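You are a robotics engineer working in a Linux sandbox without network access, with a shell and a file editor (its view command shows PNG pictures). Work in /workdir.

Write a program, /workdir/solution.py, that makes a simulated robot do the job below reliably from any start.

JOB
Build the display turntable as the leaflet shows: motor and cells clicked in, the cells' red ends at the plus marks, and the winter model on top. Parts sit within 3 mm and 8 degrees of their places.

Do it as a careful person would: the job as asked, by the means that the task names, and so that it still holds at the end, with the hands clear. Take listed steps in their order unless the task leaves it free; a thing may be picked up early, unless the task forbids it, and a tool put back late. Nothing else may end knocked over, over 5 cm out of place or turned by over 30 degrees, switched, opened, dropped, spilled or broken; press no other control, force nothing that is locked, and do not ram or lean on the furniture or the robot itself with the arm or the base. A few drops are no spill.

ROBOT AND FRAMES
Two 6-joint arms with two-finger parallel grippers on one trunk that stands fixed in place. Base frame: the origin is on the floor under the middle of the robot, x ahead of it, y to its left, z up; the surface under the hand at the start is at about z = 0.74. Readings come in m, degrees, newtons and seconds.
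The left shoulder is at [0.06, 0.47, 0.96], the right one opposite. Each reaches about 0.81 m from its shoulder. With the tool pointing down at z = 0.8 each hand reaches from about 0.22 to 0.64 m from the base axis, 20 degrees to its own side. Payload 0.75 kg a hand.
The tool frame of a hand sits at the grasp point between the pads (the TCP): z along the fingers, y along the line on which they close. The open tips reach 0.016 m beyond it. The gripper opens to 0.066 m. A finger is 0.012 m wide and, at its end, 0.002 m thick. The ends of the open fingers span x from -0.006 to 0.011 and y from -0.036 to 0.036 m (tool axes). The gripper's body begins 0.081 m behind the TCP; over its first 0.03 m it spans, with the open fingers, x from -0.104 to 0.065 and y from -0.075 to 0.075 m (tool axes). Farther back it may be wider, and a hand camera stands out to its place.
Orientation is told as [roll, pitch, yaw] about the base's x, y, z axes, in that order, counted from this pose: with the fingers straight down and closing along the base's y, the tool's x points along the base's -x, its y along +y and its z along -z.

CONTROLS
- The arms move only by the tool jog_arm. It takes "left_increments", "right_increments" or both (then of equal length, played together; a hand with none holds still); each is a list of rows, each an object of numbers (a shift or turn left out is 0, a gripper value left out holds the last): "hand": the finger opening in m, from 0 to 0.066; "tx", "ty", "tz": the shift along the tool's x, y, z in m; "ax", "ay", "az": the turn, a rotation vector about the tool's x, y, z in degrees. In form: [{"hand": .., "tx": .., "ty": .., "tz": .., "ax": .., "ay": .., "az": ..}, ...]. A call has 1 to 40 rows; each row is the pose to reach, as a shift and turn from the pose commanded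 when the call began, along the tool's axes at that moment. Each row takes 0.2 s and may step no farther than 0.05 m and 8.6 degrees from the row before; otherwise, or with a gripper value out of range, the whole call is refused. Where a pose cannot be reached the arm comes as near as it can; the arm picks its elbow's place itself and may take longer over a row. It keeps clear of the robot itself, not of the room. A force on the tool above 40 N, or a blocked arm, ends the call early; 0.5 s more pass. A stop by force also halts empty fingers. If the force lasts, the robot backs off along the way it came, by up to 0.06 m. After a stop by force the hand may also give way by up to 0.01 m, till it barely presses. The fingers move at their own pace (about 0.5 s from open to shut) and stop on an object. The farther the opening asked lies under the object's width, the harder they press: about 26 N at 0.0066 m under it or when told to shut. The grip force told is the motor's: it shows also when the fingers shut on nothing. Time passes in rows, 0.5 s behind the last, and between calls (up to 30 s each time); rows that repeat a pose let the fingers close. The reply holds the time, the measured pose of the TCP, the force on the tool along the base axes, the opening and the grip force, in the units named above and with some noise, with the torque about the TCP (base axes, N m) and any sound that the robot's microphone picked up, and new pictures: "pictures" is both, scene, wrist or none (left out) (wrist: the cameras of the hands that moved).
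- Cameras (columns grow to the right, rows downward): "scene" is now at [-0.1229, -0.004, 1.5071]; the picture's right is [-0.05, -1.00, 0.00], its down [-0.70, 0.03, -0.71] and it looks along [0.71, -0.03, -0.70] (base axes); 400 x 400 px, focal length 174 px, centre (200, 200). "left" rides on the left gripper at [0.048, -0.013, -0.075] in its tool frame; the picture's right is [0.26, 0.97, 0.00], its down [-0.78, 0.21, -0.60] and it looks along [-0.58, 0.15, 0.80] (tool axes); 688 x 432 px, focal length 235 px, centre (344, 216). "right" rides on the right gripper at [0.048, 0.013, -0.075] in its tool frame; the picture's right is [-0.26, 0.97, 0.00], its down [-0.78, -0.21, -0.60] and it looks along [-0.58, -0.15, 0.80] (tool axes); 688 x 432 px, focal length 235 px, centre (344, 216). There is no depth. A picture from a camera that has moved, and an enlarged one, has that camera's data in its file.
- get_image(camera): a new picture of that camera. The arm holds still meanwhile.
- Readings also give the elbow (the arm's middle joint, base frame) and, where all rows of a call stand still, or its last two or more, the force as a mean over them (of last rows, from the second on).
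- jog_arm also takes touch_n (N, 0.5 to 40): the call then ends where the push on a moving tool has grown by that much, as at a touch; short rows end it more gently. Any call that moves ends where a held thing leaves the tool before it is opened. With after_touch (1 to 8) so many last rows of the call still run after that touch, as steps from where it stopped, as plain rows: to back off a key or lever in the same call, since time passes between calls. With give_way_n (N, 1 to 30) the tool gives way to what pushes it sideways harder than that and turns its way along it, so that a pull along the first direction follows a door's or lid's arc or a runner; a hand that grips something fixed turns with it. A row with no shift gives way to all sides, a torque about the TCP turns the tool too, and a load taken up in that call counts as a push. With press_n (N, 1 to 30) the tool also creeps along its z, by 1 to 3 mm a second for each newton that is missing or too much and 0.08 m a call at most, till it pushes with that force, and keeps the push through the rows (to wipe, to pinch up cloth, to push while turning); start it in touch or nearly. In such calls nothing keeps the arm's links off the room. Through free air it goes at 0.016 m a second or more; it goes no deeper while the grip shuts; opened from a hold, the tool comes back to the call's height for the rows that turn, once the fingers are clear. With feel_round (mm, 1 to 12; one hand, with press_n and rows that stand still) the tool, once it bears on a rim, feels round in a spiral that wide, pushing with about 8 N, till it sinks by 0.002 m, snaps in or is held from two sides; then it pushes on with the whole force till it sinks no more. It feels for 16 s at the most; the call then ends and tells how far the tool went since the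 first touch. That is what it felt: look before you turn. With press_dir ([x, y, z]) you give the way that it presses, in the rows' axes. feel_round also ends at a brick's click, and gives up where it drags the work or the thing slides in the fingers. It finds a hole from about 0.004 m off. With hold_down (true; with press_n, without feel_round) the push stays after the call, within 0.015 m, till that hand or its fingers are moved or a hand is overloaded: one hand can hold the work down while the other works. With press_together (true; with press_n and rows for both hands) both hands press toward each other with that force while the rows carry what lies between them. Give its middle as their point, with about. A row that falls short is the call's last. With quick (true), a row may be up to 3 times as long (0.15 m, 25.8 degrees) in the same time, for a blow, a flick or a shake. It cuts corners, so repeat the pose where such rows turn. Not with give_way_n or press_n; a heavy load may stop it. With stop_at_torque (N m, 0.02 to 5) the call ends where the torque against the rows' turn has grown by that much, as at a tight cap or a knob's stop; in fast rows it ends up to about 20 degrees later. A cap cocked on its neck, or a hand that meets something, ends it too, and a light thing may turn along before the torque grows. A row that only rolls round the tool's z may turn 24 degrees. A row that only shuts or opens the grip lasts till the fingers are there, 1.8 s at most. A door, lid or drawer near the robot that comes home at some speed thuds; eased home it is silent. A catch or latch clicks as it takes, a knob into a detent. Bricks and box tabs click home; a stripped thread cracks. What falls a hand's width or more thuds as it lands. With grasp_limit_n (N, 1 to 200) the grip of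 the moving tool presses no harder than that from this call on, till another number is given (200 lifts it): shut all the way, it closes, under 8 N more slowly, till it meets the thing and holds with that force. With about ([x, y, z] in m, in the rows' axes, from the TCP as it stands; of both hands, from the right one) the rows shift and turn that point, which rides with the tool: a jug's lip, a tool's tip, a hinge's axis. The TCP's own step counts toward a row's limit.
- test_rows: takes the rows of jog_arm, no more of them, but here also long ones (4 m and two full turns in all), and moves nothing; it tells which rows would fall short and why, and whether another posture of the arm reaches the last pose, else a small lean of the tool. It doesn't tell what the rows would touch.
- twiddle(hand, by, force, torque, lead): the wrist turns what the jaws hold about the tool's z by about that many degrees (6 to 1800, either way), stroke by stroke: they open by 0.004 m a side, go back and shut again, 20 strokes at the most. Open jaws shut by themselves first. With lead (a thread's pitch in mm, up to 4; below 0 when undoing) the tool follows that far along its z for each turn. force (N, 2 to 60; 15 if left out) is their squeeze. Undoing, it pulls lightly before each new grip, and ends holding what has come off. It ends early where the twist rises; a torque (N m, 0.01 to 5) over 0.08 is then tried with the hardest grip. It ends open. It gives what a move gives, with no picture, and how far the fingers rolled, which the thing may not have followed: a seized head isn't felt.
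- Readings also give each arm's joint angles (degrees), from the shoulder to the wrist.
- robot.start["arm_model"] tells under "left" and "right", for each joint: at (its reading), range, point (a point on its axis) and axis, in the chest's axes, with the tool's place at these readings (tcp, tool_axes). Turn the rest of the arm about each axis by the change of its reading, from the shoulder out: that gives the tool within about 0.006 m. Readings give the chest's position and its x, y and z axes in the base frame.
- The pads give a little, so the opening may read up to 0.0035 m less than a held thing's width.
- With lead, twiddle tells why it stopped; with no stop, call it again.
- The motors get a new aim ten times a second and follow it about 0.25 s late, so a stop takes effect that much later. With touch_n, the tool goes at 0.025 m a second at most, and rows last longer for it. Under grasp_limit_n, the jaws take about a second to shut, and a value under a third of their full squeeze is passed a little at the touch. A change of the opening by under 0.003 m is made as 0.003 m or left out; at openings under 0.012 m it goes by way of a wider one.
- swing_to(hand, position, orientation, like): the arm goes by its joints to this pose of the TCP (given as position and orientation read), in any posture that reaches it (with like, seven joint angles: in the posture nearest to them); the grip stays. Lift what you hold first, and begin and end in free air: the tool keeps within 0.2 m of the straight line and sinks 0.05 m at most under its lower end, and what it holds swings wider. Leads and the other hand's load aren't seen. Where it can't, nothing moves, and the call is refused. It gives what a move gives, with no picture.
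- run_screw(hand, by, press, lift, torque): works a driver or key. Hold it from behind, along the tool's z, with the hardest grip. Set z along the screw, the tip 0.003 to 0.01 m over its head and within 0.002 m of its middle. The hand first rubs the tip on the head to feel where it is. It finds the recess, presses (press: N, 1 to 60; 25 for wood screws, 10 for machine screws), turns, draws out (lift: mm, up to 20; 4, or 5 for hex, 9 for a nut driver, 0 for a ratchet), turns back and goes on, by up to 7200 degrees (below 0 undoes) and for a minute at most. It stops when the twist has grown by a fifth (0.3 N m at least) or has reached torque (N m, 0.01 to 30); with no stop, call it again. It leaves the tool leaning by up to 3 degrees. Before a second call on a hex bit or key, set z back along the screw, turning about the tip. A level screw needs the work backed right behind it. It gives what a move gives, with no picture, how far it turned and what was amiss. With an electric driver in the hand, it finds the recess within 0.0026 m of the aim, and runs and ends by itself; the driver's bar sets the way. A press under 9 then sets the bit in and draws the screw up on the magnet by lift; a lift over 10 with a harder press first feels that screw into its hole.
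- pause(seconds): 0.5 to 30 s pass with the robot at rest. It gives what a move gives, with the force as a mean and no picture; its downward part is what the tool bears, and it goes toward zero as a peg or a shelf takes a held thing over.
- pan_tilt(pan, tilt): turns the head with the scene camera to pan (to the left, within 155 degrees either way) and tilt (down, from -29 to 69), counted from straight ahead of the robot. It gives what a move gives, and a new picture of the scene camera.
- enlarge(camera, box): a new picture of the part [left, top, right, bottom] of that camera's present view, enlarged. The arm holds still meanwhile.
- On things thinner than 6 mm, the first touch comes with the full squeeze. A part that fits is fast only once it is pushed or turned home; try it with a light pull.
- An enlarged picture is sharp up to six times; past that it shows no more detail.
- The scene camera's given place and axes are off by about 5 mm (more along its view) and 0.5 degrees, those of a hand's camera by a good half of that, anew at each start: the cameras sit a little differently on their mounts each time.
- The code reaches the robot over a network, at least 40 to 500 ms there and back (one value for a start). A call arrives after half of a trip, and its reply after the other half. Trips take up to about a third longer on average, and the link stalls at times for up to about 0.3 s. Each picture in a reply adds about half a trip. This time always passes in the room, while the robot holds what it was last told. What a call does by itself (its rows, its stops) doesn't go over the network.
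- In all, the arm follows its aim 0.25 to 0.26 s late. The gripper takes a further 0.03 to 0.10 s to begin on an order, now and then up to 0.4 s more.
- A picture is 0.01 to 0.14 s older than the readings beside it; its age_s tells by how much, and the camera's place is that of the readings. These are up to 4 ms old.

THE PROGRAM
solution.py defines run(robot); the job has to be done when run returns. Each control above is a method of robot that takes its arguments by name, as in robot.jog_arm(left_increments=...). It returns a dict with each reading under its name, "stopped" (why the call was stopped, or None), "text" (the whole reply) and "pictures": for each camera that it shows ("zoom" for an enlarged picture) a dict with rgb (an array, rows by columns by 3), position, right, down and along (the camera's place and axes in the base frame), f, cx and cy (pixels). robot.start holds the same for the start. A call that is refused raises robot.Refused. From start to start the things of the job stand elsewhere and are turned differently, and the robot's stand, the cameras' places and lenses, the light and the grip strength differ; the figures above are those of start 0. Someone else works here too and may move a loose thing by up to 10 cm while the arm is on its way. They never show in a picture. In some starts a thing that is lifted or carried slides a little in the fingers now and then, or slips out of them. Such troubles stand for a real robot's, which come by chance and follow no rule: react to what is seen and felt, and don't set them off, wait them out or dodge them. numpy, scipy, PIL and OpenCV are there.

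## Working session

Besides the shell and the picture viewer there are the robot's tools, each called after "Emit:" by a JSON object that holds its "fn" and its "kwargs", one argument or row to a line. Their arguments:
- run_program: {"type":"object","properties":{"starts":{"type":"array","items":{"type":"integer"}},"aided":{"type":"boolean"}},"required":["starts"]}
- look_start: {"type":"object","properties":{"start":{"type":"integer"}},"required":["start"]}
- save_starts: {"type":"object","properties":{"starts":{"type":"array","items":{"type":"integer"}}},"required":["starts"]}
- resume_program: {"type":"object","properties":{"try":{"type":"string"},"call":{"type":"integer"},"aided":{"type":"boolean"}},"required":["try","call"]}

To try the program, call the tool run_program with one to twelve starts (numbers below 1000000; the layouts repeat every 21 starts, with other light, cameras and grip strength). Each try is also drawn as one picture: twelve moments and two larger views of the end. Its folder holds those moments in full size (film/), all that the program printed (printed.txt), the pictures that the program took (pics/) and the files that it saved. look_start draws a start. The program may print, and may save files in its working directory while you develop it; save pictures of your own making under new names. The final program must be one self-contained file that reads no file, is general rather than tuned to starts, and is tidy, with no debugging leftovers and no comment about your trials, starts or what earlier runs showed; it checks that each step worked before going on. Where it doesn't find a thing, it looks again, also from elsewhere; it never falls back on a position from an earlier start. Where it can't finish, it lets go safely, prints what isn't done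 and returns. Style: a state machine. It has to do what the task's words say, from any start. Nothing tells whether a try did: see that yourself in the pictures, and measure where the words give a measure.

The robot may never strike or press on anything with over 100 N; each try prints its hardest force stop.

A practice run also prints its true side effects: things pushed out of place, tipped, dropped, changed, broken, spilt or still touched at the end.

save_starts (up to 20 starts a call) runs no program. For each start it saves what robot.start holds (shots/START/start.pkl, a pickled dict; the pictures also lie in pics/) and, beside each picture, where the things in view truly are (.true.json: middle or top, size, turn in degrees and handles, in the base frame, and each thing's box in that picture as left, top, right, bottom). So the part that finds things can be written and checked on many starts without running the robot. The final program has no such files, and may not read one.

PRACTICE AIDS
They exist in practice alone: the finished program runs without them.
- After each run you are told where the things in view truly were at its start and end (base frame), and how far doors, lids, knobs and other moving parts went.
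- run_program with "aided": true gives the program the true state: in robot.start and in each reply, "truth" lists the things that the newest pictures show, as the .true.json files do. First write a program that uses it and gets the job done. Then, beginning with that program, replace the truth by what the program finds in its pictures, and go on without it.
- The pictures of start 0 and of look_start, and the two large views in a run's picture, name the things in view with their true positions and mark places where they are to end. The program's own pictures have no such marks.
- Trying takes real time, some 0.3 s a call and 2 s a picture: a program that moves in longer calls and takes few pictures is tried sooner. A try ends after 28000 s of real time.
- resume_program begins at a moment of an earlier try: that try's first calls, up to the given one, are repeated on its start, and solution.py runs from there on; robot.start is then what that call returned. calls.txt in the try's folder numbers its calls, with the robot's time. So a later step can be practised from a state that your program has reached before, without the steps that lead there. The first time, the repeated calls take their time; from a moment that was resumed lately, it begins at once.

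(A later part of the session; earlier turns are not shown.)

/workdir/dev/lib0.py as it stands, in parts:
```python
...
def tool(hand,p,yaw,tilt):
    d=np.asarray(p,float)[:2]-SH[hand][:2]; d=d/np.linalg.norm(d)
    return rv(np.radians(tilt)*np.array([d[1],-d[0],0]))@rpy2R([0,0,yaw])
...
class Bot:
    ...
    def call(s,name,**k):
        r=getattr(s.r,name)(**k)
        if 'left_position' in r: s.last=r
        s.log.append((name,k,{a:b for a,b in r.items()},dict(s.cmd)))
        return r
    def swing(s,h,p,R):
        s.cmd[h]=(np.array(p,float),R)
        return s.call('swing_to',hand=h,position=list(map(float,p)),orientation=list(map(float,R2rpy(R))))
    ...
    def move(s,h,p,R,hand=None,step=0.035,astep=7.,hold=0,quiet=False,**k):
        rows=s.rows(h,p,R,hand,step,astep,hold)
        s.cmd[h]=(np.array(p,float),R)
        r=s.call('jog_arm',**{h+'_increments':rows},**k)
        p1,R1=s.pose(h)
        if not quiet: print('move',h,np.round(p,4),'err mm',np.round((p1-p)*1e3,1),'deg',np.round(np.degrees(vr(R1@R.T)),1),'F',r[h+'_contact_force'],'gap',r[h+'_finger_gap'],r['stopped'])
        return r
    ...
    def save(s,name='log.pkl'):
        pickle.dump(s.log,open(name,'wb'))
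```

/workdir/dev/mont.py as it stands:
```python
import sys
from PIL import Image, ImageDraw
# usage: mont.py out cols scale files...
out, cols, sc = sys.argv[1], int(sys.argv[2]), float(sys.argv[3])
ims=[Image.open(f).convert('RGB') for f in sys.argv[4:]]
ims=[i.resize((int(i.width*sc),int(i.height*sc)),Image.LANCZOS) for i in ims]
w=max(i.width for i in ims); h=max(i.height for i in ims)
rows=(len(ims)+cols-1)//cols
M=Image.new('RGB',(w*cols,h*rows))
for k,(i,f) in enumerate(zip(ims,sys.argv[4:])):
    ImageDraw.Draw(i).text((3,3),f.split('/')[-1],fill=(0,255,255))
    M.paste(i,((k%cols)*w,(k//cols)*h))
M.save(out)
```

```bash
cd /workdir/runs/005_start11; head -66 printed.txt | cut -c1-140; ls pics | grep png | tr '\n' ' '
```

```text
move left [0.4  0.15 0.83] err mm [-1.8  0.7 -2.2] deg [0.3 0.4 0.1] F [0.6, -0.5, 1.4] gap 0.066 None
pause 0.5 [-2.   1.  -2.7] [0.5, -0.3, 0.4]
pause 1 [-2.2  1.1 -3.1] [0.0, 0.0, 1.4]
pause 2 [-2.4  1.1 -3.7] [-0.2, 1.1, 1.0]
pause 4 [-2.8  1.4 -4.6] [0.1, 0.1, 1.0]
0 1 [-3.   1.8 -5.9] [0.6 0.7 0.1] [43.3, 32.5, 0.0, 89.2, 0.1, 59.3, 3.3] [-3.2, 2.1, 0.9] 15.5
0 2 [-2.9  1.7 -5.9] [0.6 0.7 0. ] [43.3, 32.5, 0.0, 89.1, 0.1, 59.3, 3.3] [-3.8, 3.5, 1.1] 16.3
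0 3 [-1.6  2.5 -6. ] [0.5 0.6 0.1] [43.1, 32.5, 0.0, 89.1, 0.1, 59.3, 3.1] [-3.3, 2.9, 0.7] 17.1
0 4 [-0.3  2.1 -5.8] [0.5 0.6 0. ] [43.0, 32.7, 0.0, 88.7, 0.1, 59.4, 3.0] [-3.5, 4.1, 1.2] 18.1
0 5 [-0.1  1.9 -5.8] [0.5 0.6 0. ] [43.0, 32.7, 0.0, 88.7, 0.1, 59.5, 3.0] [-3.3, 3.0, 1.7] 18.9
0 6 [ 1.   2.  -5.8] [0.6 0.7 0. ] [43.0, 32.9, 0.0, 88.4, 0.1, 59.6, 2.9] [-4.1, 3.1, 0.1] 19.7
0 8 [ 3.   1.9 -5.8] [0.6 0.7 0.1] [42.8, 33.2, 0.0, 87.9, 0.1, 59.9, 2.8] [-4.1, 3.5, 0.5] 20.6
0 10 [ 5.5  1.5 -5.6] [0.5 0.6 0. ] [42.6, 33.5, 0.0, 87.3, 0.1, 60.1, 2.6] [-3.8, 3.5, 1.1] 21.4
0 8 [ 5.6  1.5 -5.6] [0.5 0.6 0.1] [42.6, 33.5, 0.0, 87.2, 0.1, 60.2, 2.6] [-0.9, 1.2, 1.3] 22.2
0 6 [ 5.1  1.9 -6.8] [0.6 0.7 0.1] [42.6, 33.5, 0.0, 87.5, 0.1, 60.0, 2.6] [1.3, -2.1, 0.1] 23.1
0 4 [ 2.8  3.  -8.5] [0.8 0.9 0.1] [42.8, 33.5, 0.0, 87.9, 0.1, 59.9, 2.8] [2.1, -1.1, -0.2] 23.9
0 2 [ -0.2   2.8 -10.4] [1.  1.1 0.1] [43.0, 33.5, 0.0, 88.4, 0.1, 59.7, 3.0] [3.1, -2.0, 0.0] 24.7
0 0 [ -2.3   3.2 -12. ] [1.1 1.3 0.1] [43.2, 33.5, 0.0, 88.7, 0.1, 59.5, 3.2] [2.4, -3.2, -2.0] 25.5
0 -2 [ -4.8   3.5 -14.1] [1.2 1.4 0.1] [43.3, 33.4, 0.0, 89.2, 0.1, 59.2, 3.3] [3.5, -3.7, -1.0] 26.4
0 -4 [ -6.8   4.1 -15.6] [1.4 1.5 0.1] [43.5, 33.4, 0.0, 89.6, 0.1, 59.1, 3.5] [4.5, -4.0, -1.7] 27.2
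0 -6 [ -9.    3.9 -15.8] [1.4 1.5 0.1] [43.7, 33.2, 0.0, 90.1, 0.1, 58.8, 3.7] [4.0, -3.8, -2.1] 28.0
0 -8 [-11.    4.1 -16. ] [1.4 1.5 0.1] [43.8, 33.0, 0.0, 90.5, 0.1, 58.6, 3.8] [3.9, -3.7, -1.7] 28.8
0 -10 [-12.9   4.  -15.4] [1.4 1.5 0.1] [44.0, 32.7, 0.0, 90.8, 0.1, 58.6, 4.0] [4.5, -3.5, -2.6] 29.7
0 -5 [-10.9   3.6 -14. ] [ 1.2  1.3 -0. ] [43.8, 32.7, 0.0, 90.6, 0.1, 58.6, 3.7] [-1.1, 0.4, -2.3] 30.5
0 0 [-5.3  2.3 -9.1] [0.8 0.9 0.1] [43.5, 32.7, 0.0, 89.5, 0.1, 59.1, 3.5] [-2.4, 2.2, -1.1] 31.4
1 1 [-4.7  2.5 -9. ] [ 0.8  0.9 -0. ] [43.4, 32.7, 0.0, 89.4, 0.1, 59.1, 3.3] [-2.1, 1.7, 0.7] 32.2
1 2 [-4.   3.2 -9. ] [ 0.8  0.9 -0. ] [43.3, 32.7, 0.0, 89.4, 0.1, 59.1, 3.2] [-0.4, -0.8, -0.1] 33.0
1 3 [-3.4  3.7 -8.8] [ 0.8  0.9 -0. ] [43.2, 32.7, 0.0, 89.4, 0.1, 59.1, 3.1] [-0.6, -0.6, -0.2] 33.8
1 4 [-3.3  5.  -9.6] [0.8 1.  0.1] [43.1, 32.7, 0.0, 89.6, 0.1, 59.1, 3.0] [3.1, -2.8, 0.0] 34.7
1 5 [-3.5  5.2 -9.8] [0.9 1.1 0. ] [43.1, 32.7, 0.0, 89.7, 0.1, 59.1, 3.0] [2.8, -2.9, -1.2] 35.5
1 6 [ -3.5   6.8 -11. ] [1.  1.1 0.1] [42.9, 32.7, 0.0, 89.9, 0.1, 59.0, 2.9] [3.2, -2.6, -0.2] 36.3
1 8 [ -4.3   9.  -12.6] [1.1 1.3 0.1] [42.8, 32.7, 0.0, 90.3, 0.1, 58.8, 2.7] [3.3, -2.8, -1.0] 37.1
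1 10 [ -4.3  11.7 -14.3] [1.2 1.5 0.1] [42.5, 32.6, 0.0, 90.7, 0.1, 58.6, 2.5] [3.9, -4.0, -2.0] 38.0
1 8 [ -4.3  11.8 -14.3] [1.2 1.5 0.1] [42.5, 32.6, 0.0, 90.8, 0.1, 58.6, 2.5] [1.5, -0.1, -2.0] 38.8
1 6 [ -3.8  11.4 -13.6] [1.2 1.4 0.1] [42.5, 32.6, 0.0, 90.6, 0.1, 58.6, 2.5] [-1.6, 1.1, -2.5] 39.6
1 4 [ -3.8   8.7 -11.8] [1.  1.2 0.1] [42.8, 32.6, 0.0, 90.2, 0.1, 58.8, 2.8] [-1.3, 2.4, -1.5] 40.5
1 2 [ -3.2   6.6 -10.1] [0.9 1.1 0.1] [42.9, 32.6, 0.0, 89.9, 0.1, 58.9, 3.0] [-2.2, 2.1, -0.4] 41.3
1 0 [-2.3  3.9 -7.8] [0.6 0.8 0.1] [43.1, 32.6, 0.0, 89.4, 0.1, 59.1, 3.1] [-2.3, 3.0, 0.0] 42.1
1 -2 [-1.5  1.6 -6.1] [0.5 0.6 0.1] [43.2, 32.6, 0.0, 88.9, 0.1, 59.3, 3.2] [-4.4, 3.4, -0.1] 43.0
1 -4 [-1.8 -0.3 -6. ] [0.5 0.6 0.1] [43.4, 32.8, 0.0, 88.6, 0.1, 59.5, 3.4] [-3.2, 3.6, 1.1] 43.8
1 -6 [-2.4 -2.  -5.8] [0.6 0.7 0.1] [43.6, 33.0, 0.0, 88.3, 0.1, 59.7, 3.6] [-4.0, 4.2, 1.3] 44.6
1 -8 [-1.4 -3.8 -5.8] [0.5 0.6 0.1] [43.7, 33.2, 0.0, 87.7, 0.1, 59.9, 3.7] [-2.5, 3.7, 0.9] 45.5
1 -10 [-1.6 -5.5 -5.7] [0.5 0.6 0.1] [43.9, 33.4, 0.0, 87.4, 0.1, 60.1, 3.9] [-2.9, 2.7, 0.6] 46.5
1 -5 [-1.4 -5.1 -5.8] [0.6 0.7 0. ] [43.8, 33.4, 0.0, 87.4, 0.1, 60.1, 3.7] [1.2, -1.7, 1.0] 47.4
1 0 [ -2.6   1.8 -11.1] [1.  1.1 0.1] [43.3, 33.4, 0.0, 88.6, 0.1, 59.6, 3.3] [1.7, -3.4, 0.0] 48.2
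2 1 [ -2.6   2.  -11.4] [1.  1.1 0.1] [43.3, 33.4, 0.0, 88.7, 0.1, 59.5, 3.3] [3.4, -3.3, -0.8] 49.0
2 2 [ -2.7   2.1 -11.3] [1.  1.1 0.1] [43.3, 33.4, 0.0, 88.7, 0.1, 59.5, 3.3] [2.5, -2.8, -1.3] 49.9
2 3 [ -2.7   2.1 -11.3] [1.  1.1 0.1] [43.3, 33.4, 0.0, 88.7, 0.1, 59.5, 3.3] [2.5, -3.4, -1.8] 50.7
2 4 [ -3.4   2.6 -11.1] [1.1 1.3 0.1] [43.3, 33.3, 0.0, 88.7, 0.1, 59.6, 3.3] [3.3, -2.4, -1.9] 51.6
2 5 [ -4.    3.  -10.8] [1.2 1.5 0.1] [43.3, 33.3, 0.0, 88.7, 0.1, 59.9, 3.3] [1.7, -2.1, -2.6] 52.4
2 6 [ -4.1   3.  -10.4] [1.2 1.5 0.1] [43.3, 33.3, 0.0, 88.8, 0.1, 60.0, 3.3] [2.6, -2.6, -3.3] 53.2
2 8 [ -4.6   3.7 -10.3] [1.4 1.7 0.1] [43.3, 33.2, 0.0, 88.8, 0.1, 60.2, 3.3] [1.3, -2.5, -2.4] 54.1
2 10 [-4.9  3.8 -8. ] [1.4 1.7 0.1] [43.3, 33.0, 0.0, 88.7, 0.1, 60.5, 3.3] [1.6, -1.6, -3.7] 54.9
2 8 [-4.8  3.8 -7.8] [1.4 1.7 0.1] [43.3, 32.9, 0.0, 88.7, 0.1, 60.5, 3.3] [2.9, -2.0, -2.2] 55.7
2 6 [-4.4  3.4 -7.6] [1.3 1.5 0.1] [43.3, 32.9, 0.0, 88.7, 0.1, 60.4, 3.3] [2.1, -2.6, -1.4] 56.5
2 4 [-3.9  3.2 -7.6] [1.2 1.4 0.1] [43.3, 32.9, 0.0, 88.7, 0.1, 60.2, 3.3] [-0.3, -1.3, -1.1] 57.4
2 2 [-3.1  2.3 -7.4] [1.  1.1 0.1] [43.3, 32.9, 0.0, 88.7, 0.1, 59.9, 3.3] [1.0, -1.1, 0.2] 58.2
2 0 [-2.3  1.6 -7.7] [0.8 0.9 0.1] [43.3, 32.9, 0.0, 88.8, 0.1, 59.6, 3.3] [1.8, -1.9, -0.2] 59.0
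2 -2 [-1.6  1.1 -7.8] [0.6 0.7 0.1] [43.3, 32.9, 0.0, 88.8, 0.1, 59.2, 3.3] [1.7, -1.8, 0.5] 59.8
2 -4 [-1.3  0.8 -8.3] [0.4 0.5 0.1] [43.3, 32.9, 0.0, 88.9, 0.1, 58.9, 3.3] [0.7, -1.5, 2.0] 60.7
2 -6 [-1.   0.2 -9.1] [0.2 0.4 0.1] [43.3, 32.9, 0.0, 89.0, 0.1, 58.6, 3.3] [1.2, -0.9, 1.1] 61.5
2 -8 [ -1.1   0.5 -10.8] [0.4 0.5 0.1] [43.3, 33.2, 0.0, 89.0, 0.1, 58.4, 3.3] [-0.3, 0.0, 1.0] 62.4
2 -10 [ -0.7   0.4 -12.5] [0.3 0.4 0.1] [43.3, 33.3, 0.0, 89.1, 0.1, 58.1, 3.3] [0.9, -1.0, 2.5] 63.2
2 -5 [ -1.7   1.2 -12.7] [0.5 0.6 0.1] [43.3, 33.3, 0.0, 89.1, 0.1, 58.4, 3.3] [-0.3, 0.3, 0.7] 64.0
2 0 [ -3.3   2.6 -12.6] [0.9 1.1 0.1] [43.3, 33.3, 0.0, 89.1, 0.1, 59.0, 3.3] [-0.8, -1.0, -1.5] 64.9
pause 0.5 [ -3.3   2.5 -12.5] [1.2, -0.9, -0.8]
000_left.png 000_right.png 000_scene.png 087_left.png 088_zoom.png 090_zoom.png 091_zoom.png 093_left.png 094_zoom.png 095_zoom.png 096_zoom.png 099_left.png 100_zoom.png 101_zoom.png 102_zoom.png 104_left.png 105_zoom.png 106_zoom.png 107_zoom.png 110_left.png 111_zoom.png 112_zoom.png 113_zoom.png 115_left.png 116_zoom.png 117_zoom.png 118_zoom.png 121_left.png 122_zoom.png 123_zoom.png 124_zoom.png 
```

```bash
cd /workdir; cat > dev/kin.py <<'EOF'
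import numpy as np, pickle
from scipy.spatial.transform import Rotation as Rot
R0 = np.diag([-1., 1., -1.])
def rpy2R(o): return Rot.from_euler('xyz', o, degrees=True).as_matrix() @ R0
def rv(v): return Rot.from_rotvec(v).as_matrix()
def vr(R): return Rot.from_matrix(R).as_rotvec()
J=[0,1,3,4,5,6]
class Kin:
    def __init__(s,m,chest):
        s.at=np.radians(m['at'])[J]; s.pt=np.array(m['point'])[J]+chest; ax=np.array(m['axis'])[J]
        s.ax=ax/np.linalg.norm(ax,axis=1)[:,None]
        s.p=np.array(m['tcp'])+chest; s.R=Rot.from_matrix(np.array(m['tool_axes']).T).as_matrix()
        s.rng=np.radians(m['range'])[J]
    def fk(s,q,jac=False):
        R=np.eye(3); t=np.zeros(3); A=[];P=[]
        for i in range(6):
            A.append(R@s.ax[i]); P.append(R@s.pt[i]+t)
            Ri=rv(s.ax[i]*(q[i]-s.at[i]))
            t=t+R@(s.pt[i]-Ri@s.pt[i]); R=R@Ri
        p=R@s.p+t; Rt=R@s.R
        if not jac: return p,Rt
        A=np.array(A);P=np.array(P)
        return p,Rt,np.vstack([np.cross(A,p-P).T,A.T])
    def ik(s,p,R,q):
        q=np.array(q,float)
        for _ in range(30):
            p1,R1,Jm=s.fk(q,True)
            e=np.r_[p-p1,vr(R@R1.T)]
            if np.abs(e).max()<1e-7: break
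            q+=np.linalg.solve(Jm.T@Jm+1e-8*np.eye(6),Jm.T@e)
        return q
EOF
cat > /tmp/a.py <<'EOF'
import sys; sys.path.insert(0,'/workdir/dev')
from kin import *
np.set_printoptions(suppress=True,linewidth=200,precision=2)
st=pickle.load(open('/workdir/shots/11/start.pkl','rb'))
K=Kin(st['arm_model']['left'],np.array([0,0,.96]))
print(np.array(st['arm_model']['left']['tool_axes']))
print(K.pt, np.linalg.norm(np.diff(K.pt,axis=0),axis=1), np.linalg.norm(K.p-K.pt[4]))
log=pickle.load(open('/workdir/runs/005_start11/log.pkl','rb'))
qp=None
for name,k,r,cmd in log[1:]:
    if name not in('jog_arm','pause','swing_to'): continue
    q=np.radians(r['left_joint angles'])[J]
    p,R=K.fk(q)
    qm=K.ik(np.array(r['left_position']),rpy2R(r['left_orientation']),q)
    qc=K.ik(*cmd['left'],q)
    print(name[:4],(p-r['left_position'])*1e3,'cmd-q',np.degrees(qc-qm),'dq',np.degrees(qm-qp) if qp is not None else '')
    qp=qm
EOF
python3 /tmp/a.py | awk 'NR<40 || NR>72'; cd runs/005_start11;  python3 ../../dev/mont.py /tmp/m.png 2 1 pics/*[1-9]_left.png pics/110_left.png
```

```text
[[-1.    0.    0.01]
 [ 0.    1.    0.01]
 [-0.01  0.01 -1.  ]]
[[0.06 0.47 0.91]
 [0.06 0.47 0.96]
 [0.13 0.39 1.25]
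 [0.25 0.24 1.24]
 [0.32 0.16 1.24]
 [0.32 0.16 1.14]] [0.05 0.31 0.2  0.1  0.1 ] 0.19982134520616157
swin [ 0.19  0.13 -0.36] cmd-q [-0.09 -0.25 -0.24 -0.04 -0.11 -0.18] dq 
jog_ [ 0.26 -0.09  0.42] cmd-q [-0.08 -0.21 -0.11 -0.03 -0.18 -0.16] dq [ -0.01   5.8    4.61  -0.   -10.5   -0.02]
paus [ 0.1  -0.05 -0.34] cmd-q [-0.07 -0.2  -0.24 -0.03 -0.06 -0.15] dq [-0.01 -0.01  0.13 -0.   -0.12 -0.01]
paus [ 0.3  -0.15  0.06] cmd-q [-0.07 -0.21 -0.32 -0.03  0.03 -0.16] dq [ 0.01  0.    0.08  0.   -0.09  0.01]
paus [0.3  0.04 0.22] cmd-q [-0.09 -0.3  -0.28 -0.04 -0.02 -0.17] dq [ 0.01  0.09 -0.03  0.01  0.04  0.01]
paus [ 0.08  0.32 -0.14] cmd-q [-0.09 -0.37 -0.37 -0.05  0.03 -0.17] dq [ 0.    0.07  0.08  0.01 -0.05  0.  ]
jog_ [-0.07  0.25 -0.45] cmd-q [-0.15 -0.42 -0.56 -0.06  0.08 -0.22] dq [-0.02  0.18 -0.03  0.01  0.05 -0.03]
jog_ [ 0.29 -0.08 -0.01] cmd-q [-0.24 -0.32 -0.73 -0.06  0.16 -0.21] dq [ 0.    0.02 -0.04 -0.    0.02 -0.1 ]
jog_ [0.1  0.3  0.09] cmd-q [-0.14 -0.22 -0.94 -0.05  0.36 -0.21] dq [-0.18  0.02 -0.01 -0.01 -0.11 -0.07]
jog_ [0.57 0.16 0.03] cmd-q [-0.15 -0.28 -0.79 -0.05  0.27 -0.13] dq [-0.07  0.18 -0.37 -0.    0.19 -0.17]
jog_ [0.11 0.59 0.04] cmd-q [-0.24 -0.2  -0.92 -0.05  0.33 -0.21] dq [ 0.    0.05 -0.08 -0.    0.04  0.  ]
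jog_ [-0.23 -0.22 -0.26] cmd-q [-0.22 -0.26 -0.82 -0.05  0.18 -0.19] dq [-0.1   0.18 -0.33  0.    0.25 -0.1 ]
jog_ [-0.14  0.16 -0.47] cmd-q [-0.22 -0.27 -0.8  -0.05  0.17 -0.3 ] dq [-0.16  0.25 -0.46 -0.    0.21 -0.06]
jog_ [ 0.16  0.21 -0.45] cmd-q [-0.22 -0.29 -0.71 -0.04  0.2  -0.2 ] dq [-0.17  0.27 -0.54 -0.01  0.17 -0.26]
jog_ [ 0.26  0.02 -0.  ] cmd-q [-0.05 -0.55 -0.24 -0.04 -0.01 -0.12] dq [-0.01  0.01 -0.02  0.    0.01  0.09]
jog_ [-0.09  0.41 -0.15] cmd-q [ 0.11 -0.87  0.07 -0.05 -0.1   0.04] dq [ 0.    0.07  0.14  0.01 -0.11  0.  ]
jog_ [-0.46 -0.45 -0.22] cmd-q [ 0.19 -1.05  0.02 -0.07 -0.17  0.13] dq [ 0.08 -0.06  0.49  0.02 -0.13  0.08]
jog_ [-0.34  0.21 -0.52] cmd-q [ 0.1  -1.32  0.08 -0.09 -0.26  0.05] dq [ 0.26  0.03  0.38  0.03 -0.11  0.25]
jog_ [-0.21 -0.56 -0.24] cmd-q [ 0.13 -1.55  0.12 -0.11 -0.27  0.09] dq [ 0.13 -0.02  0.39  0.02 -0.18  0.13]
jog_ [ 0.39 -0.18  0.48] cmd-q [ 0.12 -1.73 -0.02 -0.12 -0.04  0.09] dq [ 0.18 -0.05  0.58  0.01 -0.42  0.17]
jog_ [-0.3  -0.45  0.25] cmd-q [ 0.14 -2.    0.11 -0.04 -0.22  0.06] dq [ 0.15  0.03  0.29 -0.09 -0.02  0.19]
jog_ [-0.38 -0.29 -0.12] cmd-q [ 0.11 -2.02  0.1  -0.04 -0.18  0.03] dq [ 0.2  -0.21  0.44  0.01 -0.23  0.2 ]
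jog_ [ 0.1  -0.14 -0.04] cmd-q [ 0.13 -2.03  0.05 -0.05 -0.12  0.06] dq [ 0.15 -0.23  0.47  0.01 -0.24  0.15]
jog_ [ 0.07 -0.39  0.47] cmd-q [ 0.13 -1.99  0.11 -0.06 -0.22  0.06] dq [ 0.17 -0.27  0.36  0.01 -0.09  0.17]
jog_ [ 0.09  0.28 -0.08] cmd-q [-0.18 -1.36 -0.7  -0.03  0.26 -0.16] dq [-0.13 -0.04 -0.25 -0.03 -0.01 -0.21]
jog_ [-0.08 -0.28 -0.19] cmd-q [-0.21 -0.71 -0.75 -0.09  0.27 -0.26] dq [-0.39 -0.06 -1.02  0.06  0.47 -0.32]
jog_ [ 0.33 -0.33  0.14] cmd-q [-0.23 -0.86 -0.46 -0.08  0.12 -0.19] dq [-0.07  0.04 -0.09 -0.    0.05 -0.17]
jog_ [ 0.18 -0.44  0.14] cmd-q [-0.2  -0.98 -0.25 -0.08  0.03 -0.16] dq [-0.12  0.   -0.01 -0.    0.   -0.12]
jog_ [ 0.13 -0.35 -0.06] cmd-q [-0.2  -1.08 -0.01 -0.08 -0.11 -0.15] dq [-0.1  -0.01 -0.04 -0.    0.04 -0.09]
jog_ [-0.33 -0.21 -0.13] cmd-q [-0.16 -1.2   0.02 -0.08 -0.12 -0.21] dq [-0.13  0.01  0.17  0.01 -0.08 -0.03]
jog_ [-0.28 -0.31  0.05] cmd-q [-0.01 -0.41  0.19 -0.03 -0.28 -0.09] dq [-0.02  0.18  0.06 -0.01 -0.33 -0.02]
jog_ [-0.04 -0.4   0.26] cmd-q [-0.02 -0.9  -0.08 -0.06  0.19 -0.09] dq [ 0.01 -0.02  0.08  0.02  0.24 -0.01]
jog_ [ 0.04 -0.36  0.2 ] cmd-q [-0.01 -1.38 -0.31 -0.1   0.29 -0.06] dq [-0.01 -0.01  0.01  0.04  0.6  -0.03]
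paus [-0.22 -0.02  0.1 ] cmd-q [-0.02 -1.38 -0.28 -0.1   0.27 -0.07] dq [ 0.01  0.   -0.02  0.    0.02  0.01]
paus [-0.22 -0.02 -0.1 ] cmd-q [-0.02 -1.36 -0.28 -0.1   0.24 -0.07] dq [-0.   -0.02 -0.01 -0.    0.03  0.  ]
paus [-0.32 -0.12 -0.4 ] cmd-q [-0.   -1.33 -0.26 -0.1   0.2  -0.05] dq [-0.02 -0.03 -0.01 -0.    0.04 -0.02]
paus [-0.14 -0.29  0.01] cmd-q [-0.   -1.29 -0.25 -0.1   0.14 -0.05] dq [-0.   -0.04 -0.01 -0.    0.06  0.  ]
paus [-0.51 -0.22  0.23] cmd-q [ 0.02 -1.21 -0.27 -0.09  0.18 -0.03] dq [-0.02 -0.08  0.02 -0.01 -0.03 -0.02]
jog_ [ 0.44  0.24 -0.23] cmd-q [ 0.13 -0.74 -0.23  0.2  -0.39 -0.35] dq [  14.69   13.51  -31.83   -0.33    4.32 -114.87]
jog_ [-0.68 -0.18  0.12] cmd-q [ 0.14 -0.88  0.04  0.08 -0.31  0.1 ] dq [-0.02  2.59 -4.9   0.12  2.12 44.54]
jog_ [-0.45 -0.28 -0.45] cmd-q [-0.13 -0.61 -0.48  0.12  0.07  0.2 ] dq [-0.35  1.62 -3.05 -0.01  1.34 44.28]
jog_ [ 0.32  0.03 -0.04] cmd-q [-0.14 -0.7  -0.29  0.17 -0.27 -0.01] dq [-0.85  0.1  -0.23 -0.02  0.36 44.33]
jog_ [ 0.2   0.26 -0.38] cmd-q [-0.11 -2.44  0.17  0.03 -0.33  0.31] dq [-0.66 -0.12  3.08  0.17 -1.64 44.04]
jog_ [-0.26  0.1  -0.22] cmd-q [-0.04 -2.42  0.02 -0.22 -0.21  0.25] dq [-0.09 -2.47  4.78  0.25 -2.33 45.04]
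jog_ [0.6  0.12 0.45] cmd-q [ 0.2  -2.6   0.57 -0.14 -0.55  0.14] dq [ 0.37 -1.47  2.54 -0.11 -1.12 45.74]
```

View /tmp/m.png

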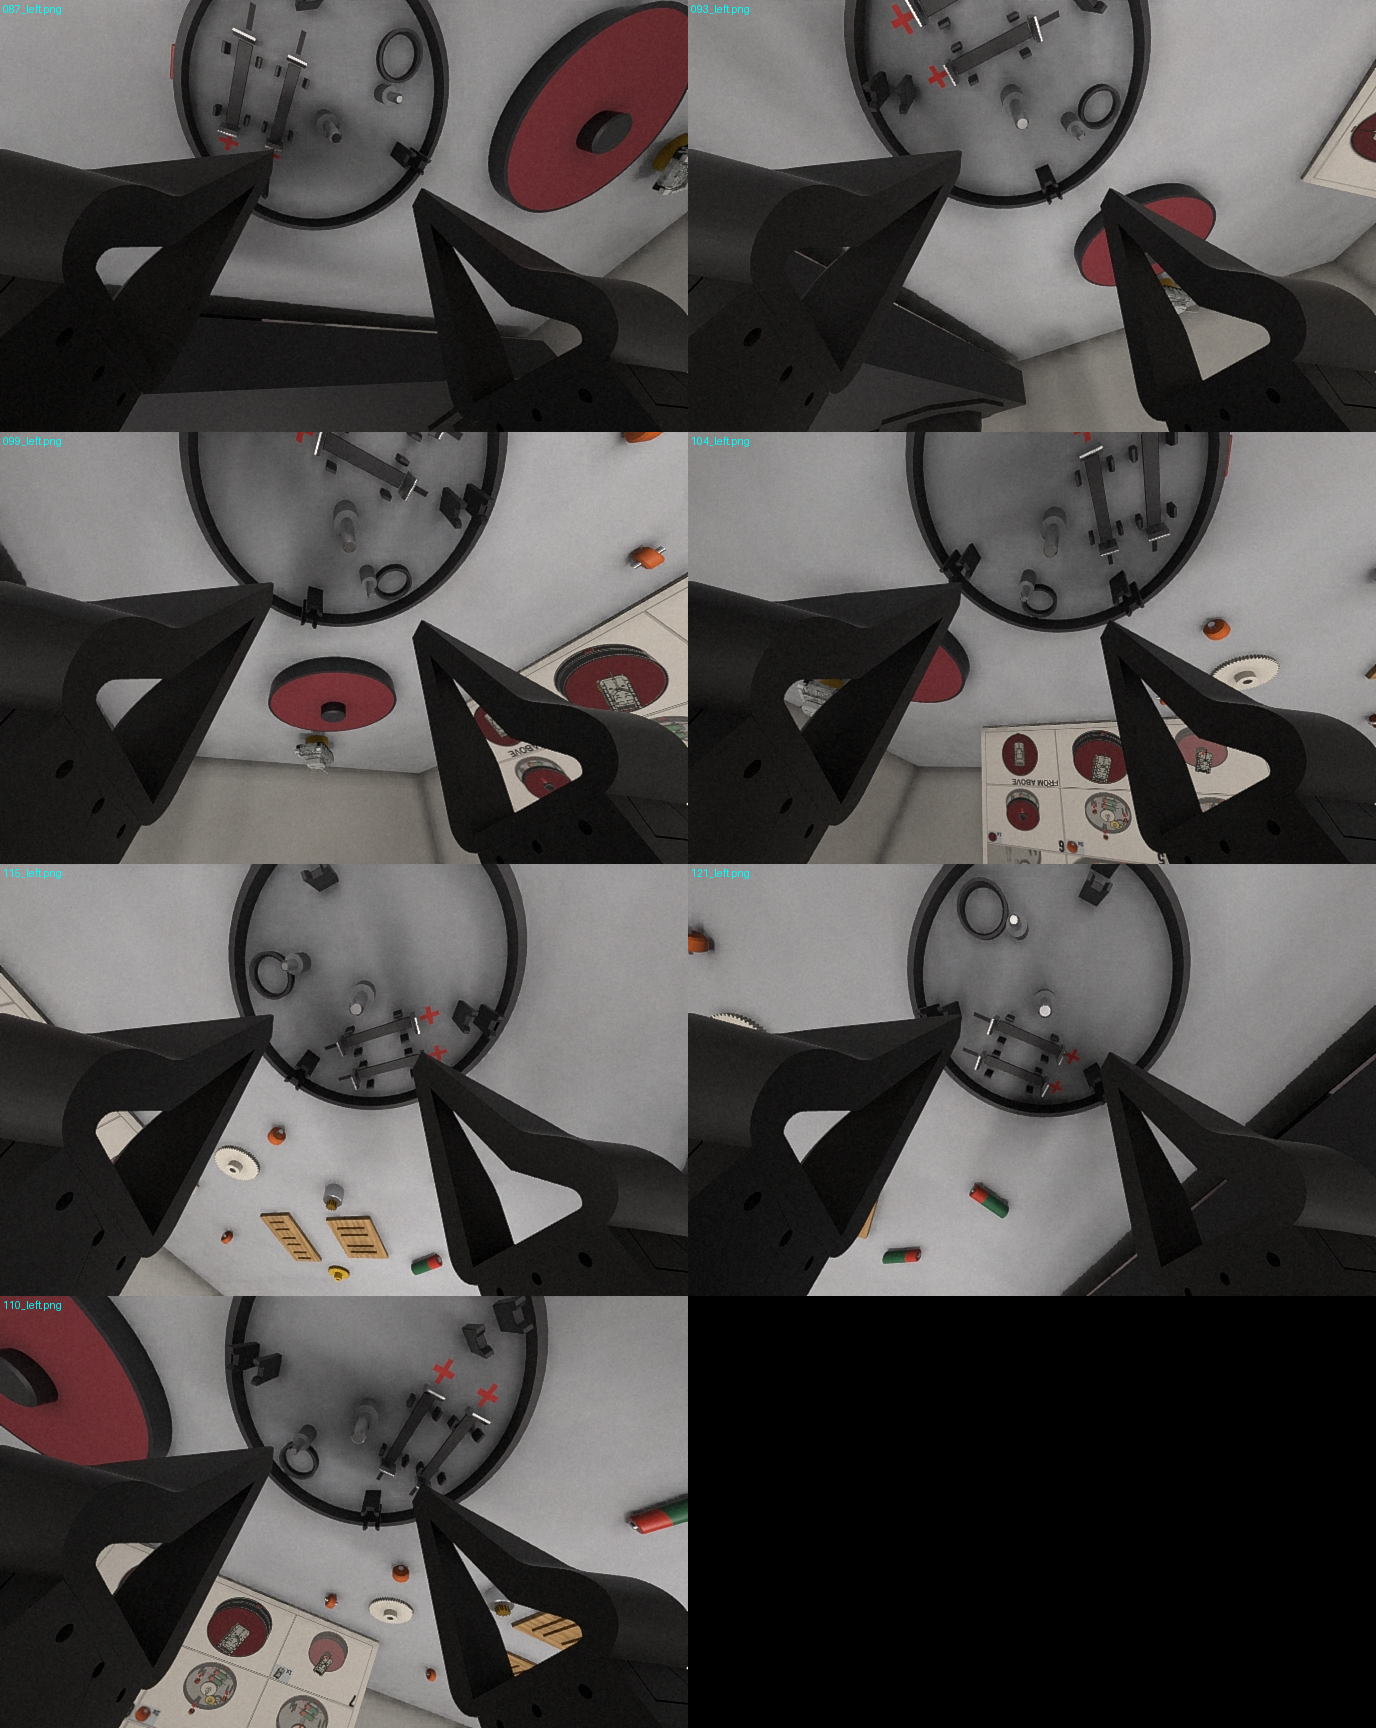

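```bash
cd /workdir; cat > dev/mont.py <<'EOF'
import sys, os
from PIL import Image, ImageDraw
# usage: mont.py out cols scale files...   (env G = gamma)
out, cols, sc = sys.argv[1], int(sys.argv[2]), float(sys.argv[3])
g=float(os.environ.get('G',1))
ims=[Image.open(f).convert('RGB').point(lambda v:255*(v/255)**g) for f in sys.argv[4:]]
ims=[i.resize((int(i.width*sc),int(i.height*sc)),Image.LANCZOS) for i in ims]
w=max(i.width for i in ims); h=max(i.height for i in ims)
rows=(len(ims)+cols-1)//cols
M=Image.new('RGB',(w*cols,h*rows))
for k,(i,f) in enumerate(zip(ims,sys.argv[4:])):
    ImageDraw.Draw(i).text((3,3),f.split('/')[-1],fill=(0,255,255))
    M.paste(i,((k%cols)*w,(k//cols)*h))
M.save(out)
EOF
cd runs/005_start11; G=0.6 python3 ../../dev/mont.py /tmp/m.png 2 1.2 pics/088_zoom.png pics/112_zoom.png pics/094_zoom.png pics/101_zoom.png
```

```text
(no output)
```

View /tmp/m.png

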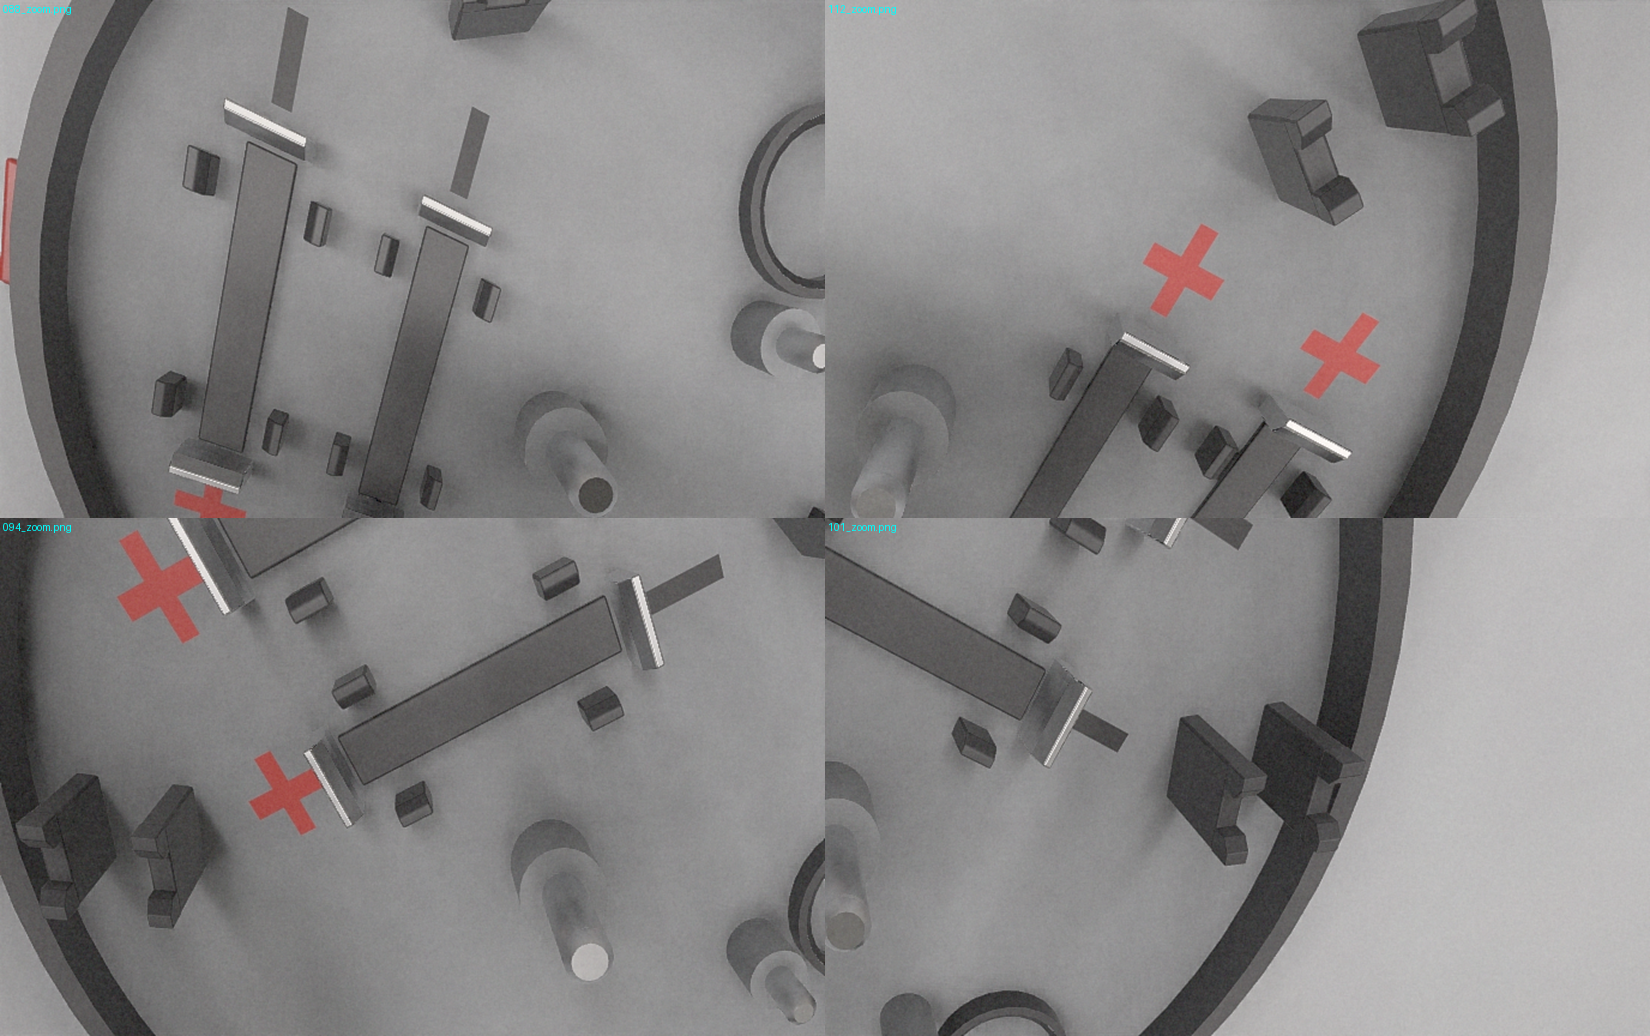

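```bash
cd /workdir; cat > /tmp/a.py <<'EOF'
import json, numpy as np
np.set_printoptions(suppress=True,linewidth=200,precision=1)
c=json.load(open('runs/003_start0/pics/004_zoom.json'))
def bp(u,v,z):
    d=np.array(c['along'])+(u/2-c['cx'])/c['f']*np.array(c['right'])+(v/2-c['cy'])/c['f']*np.array(c['down'])
    p=np.array(c['position']); return p+d*(z-p[2])/d[2]
O=bp(367,667,.744); print(O*1e3)
a=np.radians(-91); R=np.array([[np.cos(a),-np.sin(a),0],[np.sin(a),np.cos(a),0],[0,0,1]])
for n,u,v,z in [('plus',419,699,.744),('plus',417,732,.744),('minus',311,698,.744),('minus',308,731,.744),('post',323,631,.744),('ring',293,632,.744),('fork',370,600,.744),('forkR1',444,702,.744),('forkR2',464,709,.744),('forkL1',286,701,.744),('forkL2',267,708,.744),('rimL',238,660,.752),('rimR',495,660,.752),('bed',330,697,.746),('bed',402,699,.746)]:
    print(n,(R.T@(bp(u,v,z)-O))*1e3)
EOF
python3 /tmp/a.py
cat > dev/e3.py <<'EOF'
def run(robot):
    b=Bot(robot)
    T={t['name']:t for t in robot.start['truth']}
    b.swing('right',[0.3,-0.5,1.05],rpy2R([0,0,0]))
    h='left'
    p=np.array([0.40,0.15,0.95]); R=rpy2R([0,0,-40])
    b.swing(h,p,R)
    C=np.array(T['turntable base']['centre'])*[1,1,0]+[0,0,.75]
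    # close, low views from all sides
    for yaw,out,hh in ((-190,-.03,.075),(-145,.03,.075),(-100,-.04,.075),(-55,.02,.075),(-10,-.04,.075),(35,.03,.075),(80,-.04,.075),(115,.03,.075),(115,-.07,.06),(30,-.08,.06),(-60,-.08,.06),(-150,-.08,.06)):
        d=np.array([np.cos(np.radians(yaw)),np.sin(np.radians(yaw)),0])
        p=C+[0,0,hh+.015]+d*out
        R=tool(h,p,yaw,14)
        b.move(h,p,R,hold=2)
        b.call('pause',seconds=3)
        r=b.call('get_image',camera=h); pic=r['pictures'][h]
        for box in ([130,0,360,144],[344,0,574,144],[230,100,460,244]):
            b.call('enlarge',camera=h,box=box)
    # fingers
    p=np.array([0.32,0.15,0.90]); R=tool(h,p,-40,0)
    b.move(h,p,R)
    p=np.array([0.25,0.15,0.80]); R=rpy2R([0,25,0])
    b.move(h,p,R)
    for g in (0.066,0.05,0.035,0.02,0.01,0.0):
        b.move(h,p,R,hand=g,hold=5)
        b.call('get_image',camera=h)
        b.call('enlarge',camera=h,box=[230,100,460,244])
    b.save()
EOF
cat dev/lib0.py dev/e3.py > solution.py
python3 - <<'EOF'
import pickle,numpy as np,cv2
for s in range(20):
    st=pickle.load(open(f'/workdir/shots/{s}/start.pkl','rb'))
    o=[]
    for c in ('scene','left','right'):
        im=st['pictures'][c]['rgb'].astype(np.float32)
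        n=np.median(np.abs(im-cv2.GaussianBlur(im,(0,0),1.5)))*1.48
        g=im[im.sum(2)>np.percentile(im.sum(2),70)].mean(0)
        o.append(f"{c} noise {n:.1f} bright {g.round()}")
    print(s,' | '.join(o))
EOF
```

```text
[556.7  24.2 744. ]
plus [ 37.8 -28.8   0. ]
plus [ 36.7 -57.9   0. ]
minus [-38.6 -29.3   0. ]
minus [-38.7 -58.4   0. ]
post [-34.   34.3   0. ]
ring [-56.2  32.9   0. ]
fork [-0.1 66.5  0. ]
forkR1 [ 55.5 -31.2   0. ]
forkR2 [ 69.5 -37.2   0. ]
forkL1 [-56.1 -32.3   0. ]
forkL2 [-68.9 -38.8   0. ]
rimL [-92.8  -2.1   8. ]
rimR [92.3  1.2  8. ]
bed [-25.  -29.8   2. ]
bed [ 25.9 -30.7   2. ]
0 scene noise 2.2 bright [170. 169. 169.] | left noise 1.2 bright [153. 154. 156.] | right noise 1.5 bright [170. 167. 168.]
1 scene noise 1.0 bright [190. 190. 185.] | left noise 0.9 bright [191. 192. 189.] | right noise 2.7 bright [212. 217. 212.]
2 scene noise 1.7 bright [168. 165. 158.] | left noise 2.0 bright [162. 169. 170.] | right noise 1.3 bright [159. 160. 161.]
3 scene noise 2.6 bright [171. 171. 162.] | left noise 2.3 bright [205. 190. 177.] | right noise 2.5 bright [196. 198. 191.]
4 scene noise 1.4 bright [186. 183. 180.] | left noise 0.9 bright [222. 226. 226.] | right noise 1.6 bright [191. 199. 205.]
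5 scene noise 2.1 bright [181. 185. 183.] | left noise 2.3 bright [191. 188. 181.] | right noise 1.3 bright [165. 167. 160.]
6 scene noise 1.2 bright [165. 162. 148.] | left noise 1.8 bright [204. 204. 199.] | right noise 1.0 bright [180. 180. 167.]
7 scene noise 2.0 bright [179. 170. 167.] | left noise 1.1 bright [175. 179. 183.] | right noise 2.2 bright [160. 162. 165.]
8 scene noise 1.4 bright [182. 190. 191.] | left noise 1.0 bright [188. 185. 182.] | right noise 1.1 bright [188. 185. 183.]
9 scene noise 0.9 bright [226. 231. 230.] | left noise 1.5 bright [215. 226. 240.] | right noise 1.6 bright [194. 211. 226.]
10 scene noise 1.1 bright [194. 182. 172.] | left noise 1.9 bright [183. 193. 194.] | right noise 1.4 bright [162. 162. 161.]
11 scene noise 2.2 bright [193. 155. 136.] | left noise 2.5 bright [155. 152. 151.] | right noise 1.0 bright [172. 166. 165.]
12 scene noise 2.7 bright [227. 210. 198.] | left noise 2.0 bright [215. 200. 190.] | right noise 2.2 bright [215. 207. 199.]
13 scene noise 1.2 bright [177. 175. 174.] | left noise 1.4 bright [167. 174. 180.] | right noise 0.9 bright [164. 174. 186.]
14 scene noise 1.0 bright [152. 150. 145.] | left noise 0.9 bright [145. 144. 145.] | right noise 2.1 bright [170. 171. 171.]
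15 scene noise 2.2 bright [184. 186. 184.] | left noise 1.5 bright [170. 171. 171.] | right noise 2.3 bright [183. 183. 181.]
16 scene noise 1.3 bright [175. 166. 158.] | left noise 1.0 bright [174. 173. 171.] | right noise 1.9 bright [164. 164. 159.]
17 scene noise 1.2 bright [199. 199. 188.] | left noise 2.0 bright [177. 186. 187.] | right noise 1.0 bright [173. 177. 174.]
18 scene noise 2.4 bright [175. 178. 174.] | left noise 0.9 bright [175. 187. 194.] | right noise 2.5 bright [151. 151. 146.]
19 scene noise 2.2 bright [168. 169. 173.] | left noise 1.3 bright [165. 164. 173.] | right noise 1.0 bright [180. 188. 198.]
```

```bash
cd /workdir; sed -i 's/R=tool(h,p,yaw,14)/R=tool(h,p,yaw,22)/; s/        b.move(h,p,R,hold=2)/        b.move(h,p+[0,0,.03],R); b.move(h,p,R,hold=2)/' dev/e3.py; cat dev/lib0.py dev/e3.py > solution.py
```

```text
(no output)
```

Emit:
{"fn": "run_program", "kwargs": {
  "starts": [19],
  "aided": true
}}

```text
start 19: the program ran to its end; ended at 141 s after 106 calls; force stops 0; side effects: none; picture: runs/006_start19/film.png
truly, at the start (base frame, m): turntable base middle [0.449, 0.013, 0.768], turned 156.0 degrees; small gear middle [0.699, 0.379, 0.746], turned 84.0 degrees; large gear middle [0.638, 0.149, 0.746], turned 126.0 degrees; orange roller middle [0.417, 0.343, 0.749], turned 25.0 degrees; orange roller middle [0.678, 0.279, 0.749], turned -95.0 degrees; orange roller middle [0.623, 0.437, 0.749], turned 13.0 degrees; turntable platter middle [0.442, -0.271, 0.758], turned -122.0 degrees; mounted winter model middle [0.532, -0.515, 0.766], turned -179.0 degrees; small motor middle [0.552, 0.186, 0.752], turned 43.0 degrees; green cell middle [0.38, 0.262, 0.747], turned -49.0 degrees; green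 cell middle [0.498, 0.184, 0.747], turned -56.0 degrees; cell rest middle [0.496, 0.285, 0.745], turned -90.0 degrees; roller rest middle [0.606, 0.285, 0.744], turned -90.0 degrees; model fuel can middle [0.291, 0.62, 0.751], turned -75.0 degrees; model aerial middle [0.466, 0.63, 0.776], turned -90.0 degrees
truly, at the end (base frame, m): turntable base middle [0.449, 0.013, 0.768], turned 156.0 degrees; large gear middle [0.638, 0.149, 0.746], turned 126.0 degrees; turntable platter middle [0.442, -0.271, 0.758], turned -122.0 degrees; mounted winter model middle [0.532, -0.515, 0.766], turned -179.0 degrees; cell rest middle [0.496, 0.285, 0.745], turned -90.0 degrees; roller rest middle [0.606, 0.285, 0.744], turned -90.0 degrees
-4.1] deg [ 0.8  0.2 -0.1] F [-0.3, -0.5, 1.3] gap 0.066 None
move left [0.4736 0.0302 0.87  ] err mm [-3.3  3.2 -9.3] deg [ 1.   0.8 -0.1] F [-4.2, 4.8, 1.0] gap 0.066 None
move left [0.4736 0.0302 0.84  ] err mm [-1.5  1.2 -5.8] deg [ 0.7  0.5 -0.1] F [0.6, 0.0, 2.3] gap 0.066 None
move left [ 0.4421 -0.0264  0.87  ] err mm [ -3.    4.6 -10.2] deg [ 1.   0.9 -0. ] F [-5.1, 5.8, -0.4] gap 0.066 None
move left [ 0.4421 -0.0264  0.84  ] err mm [-2.3  3.5 -4.4] deg [0.7 0.7 0.1] F [1.0, -1.0, 1.1] gap 0.066 None
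move left [0.4363 0.0402 0.87  ] err mm [ -3.9   4.4 -19.8] deg [ 2.   1.5 -0.3] F [4.6, -5.8, -1.7] gap 0.066 None
move left [0.4363 0.0402 0.84  ] err mm [-2.1  2.8 -3. ] deg [ 0.6  0.5 -0.1] F [-0.5, -0.7, 1.4] gap 0.066 None
move left [ 0.4786 -0.0504  0.855 ] err mm [ -3.    6.2 -12.2] deg [ 1.2  0.6 -0.3] F [-5.7, 5.3, 0.6] gap 0.066 None
move left [ 0.4786 -0.0504  0.825 ] err mm [-0.8  3.2 -7.1] deg [ 0.8  0.3 -0.1] F [-0.6, 0.0, 1.3] gap 0.066 None
move left [ 0.3797 -0.027   0.855 ] err mm [ -3.3   4.1 -23.4] deg [2.  1.4 0. ] F [4.4, -6.2, -2.0] gap 0.066 None
move left [ 0.3797 -0.027   0.825 ] err mm [-0.9  2.  -4.6] deg [ 0.5  0.5 -0.2] F [0.1, -0.5, 2.4] gap 0.066 None
move left [0.409  0.0823 0.855 ] err mm [ -2.8   3.5 -17.1] deg [1.5 1.4 0.1] F [3.8, -3.7, -1.6] gap 0.066 None
move left [0.409  0.0823 0.825 ] err mm [-1.   1.4 -3.3] deg [0.3 0.3 0.1] F [0.5, 0.1, 2.0] gap 0.066 None
move left [0.5183 0.053  0.855 ] err mm [-4.2  2.  -9. ] deg [0.8 0.7 0. ] F [-5.3, 5.2, 0.3] gap 0.066 None
move left [0.5183 0.053  0.825 ] err mm [-3.4  1.2 -5.8] deg [ 0.6  0.5 -0.1] F [0.4, -0.6, 1.0] gap 0.066 None
move left [0.32 0.15 0.9 ] err mm [ -1.1   1.9 -11.7] deg [ 1.3  0.7 -0.4] F [3.4, -2.8, -2.1] gap 0.066 None
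move left [0.25 0.15 0.8 ] err mm [-2.1 -0.1 -2.5] deg [ 0.4 -0.  -0.8] F [0.4, -0.8, 1.9] gap 0.066 None
move left [0.25 0.15 0.8 ] err mm [-2.9 -0.2 -3.2] deg [ 0.3  0.1 -0.5] F [0.5, 0.8, 1.7] gap 0.066 None
move left [0.25 0.15 0.8 ] err mm [-3.4  0.6 -4.7] deg [ 0.6  0.4 -0.3] F [-2.0, 1.4, 0.8] gap 0.0499 None
move left [0.25 0.15 0.8 ] err mm [-3.3  0.6 -4.8] deg [ 0.7  0.4 -0.3] F [0.7, 0.3, 0.3] gap 0.0351 None
move left [0.25 0.15 0.8 ] err mm [-3.3  0.7 -4.9] deg [ 0.7  0.4 -0.2] F [0.8, 0.1, 1.3] gap 0.02 None
move left [0.25 0.15 0.8 ] err mm [-3.3  0.7 -5.1] deg [ 0.7  0.4 -0.2] F [-1.9, 0.6, 0.3] gap 0.0099 None
move left [0.25 0.15 0.8 ] err mm [-3.2  0.7 -5.1] deg [ 0.7  0.4 -0.2] F [-0.8, 0.9, 0.3] gap 0.0 None
```

```bash
cd /workdir/runs/006_start19; ls pics | grep png | tr '\n' ' '; G=0.65 python3 ../../dev/mont.py /tmp/m.png 3 0.85 $(ls pics/*_left.png | sed -n '2,13p')
```

```text
000_left.png 000_right.png 000_scene.png 008_left.png 009_zoom.png 010_zoom.png 011_zoom.png 016_left.png 017_zoom.png 018_zoom.png 019_zoom.png 025_left.png 026_zoom.png 027_zoom.png 028_zoom.png 033_left.png 034_zoom.png 035_zoom.png 036_zoom.png 042_left.png 043_zoom.png 044_zoom.png 045_zoom.png 050_left.png 051_zoom.png 052_zoom.png 053_zoom.png 059_left.png 060_zoom.png 061_zoom.png 062_zoom.png 067_left.png 068_zoom.png 069_zoom.png 070_zoom.png 075_left.png 076_zoom.png 077_zoom.png 078_zoom.png 083_left.png 084_zoom.png 085_zoom.png 086_zoom.png 092_left.png 093_zoom.png 094_zoom.png 095_zoom.png 100_left.png 101_zoom.png 102_zoom.png 103_zoom.png 108_left.png 109_zoom.png 112_left.png 113_zoom.png 115_left.png 116_zoom.png 118_left.png 119_zoom.png 122_left.png 123_zoom.png 125_left.png 126_zoom.png 
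```

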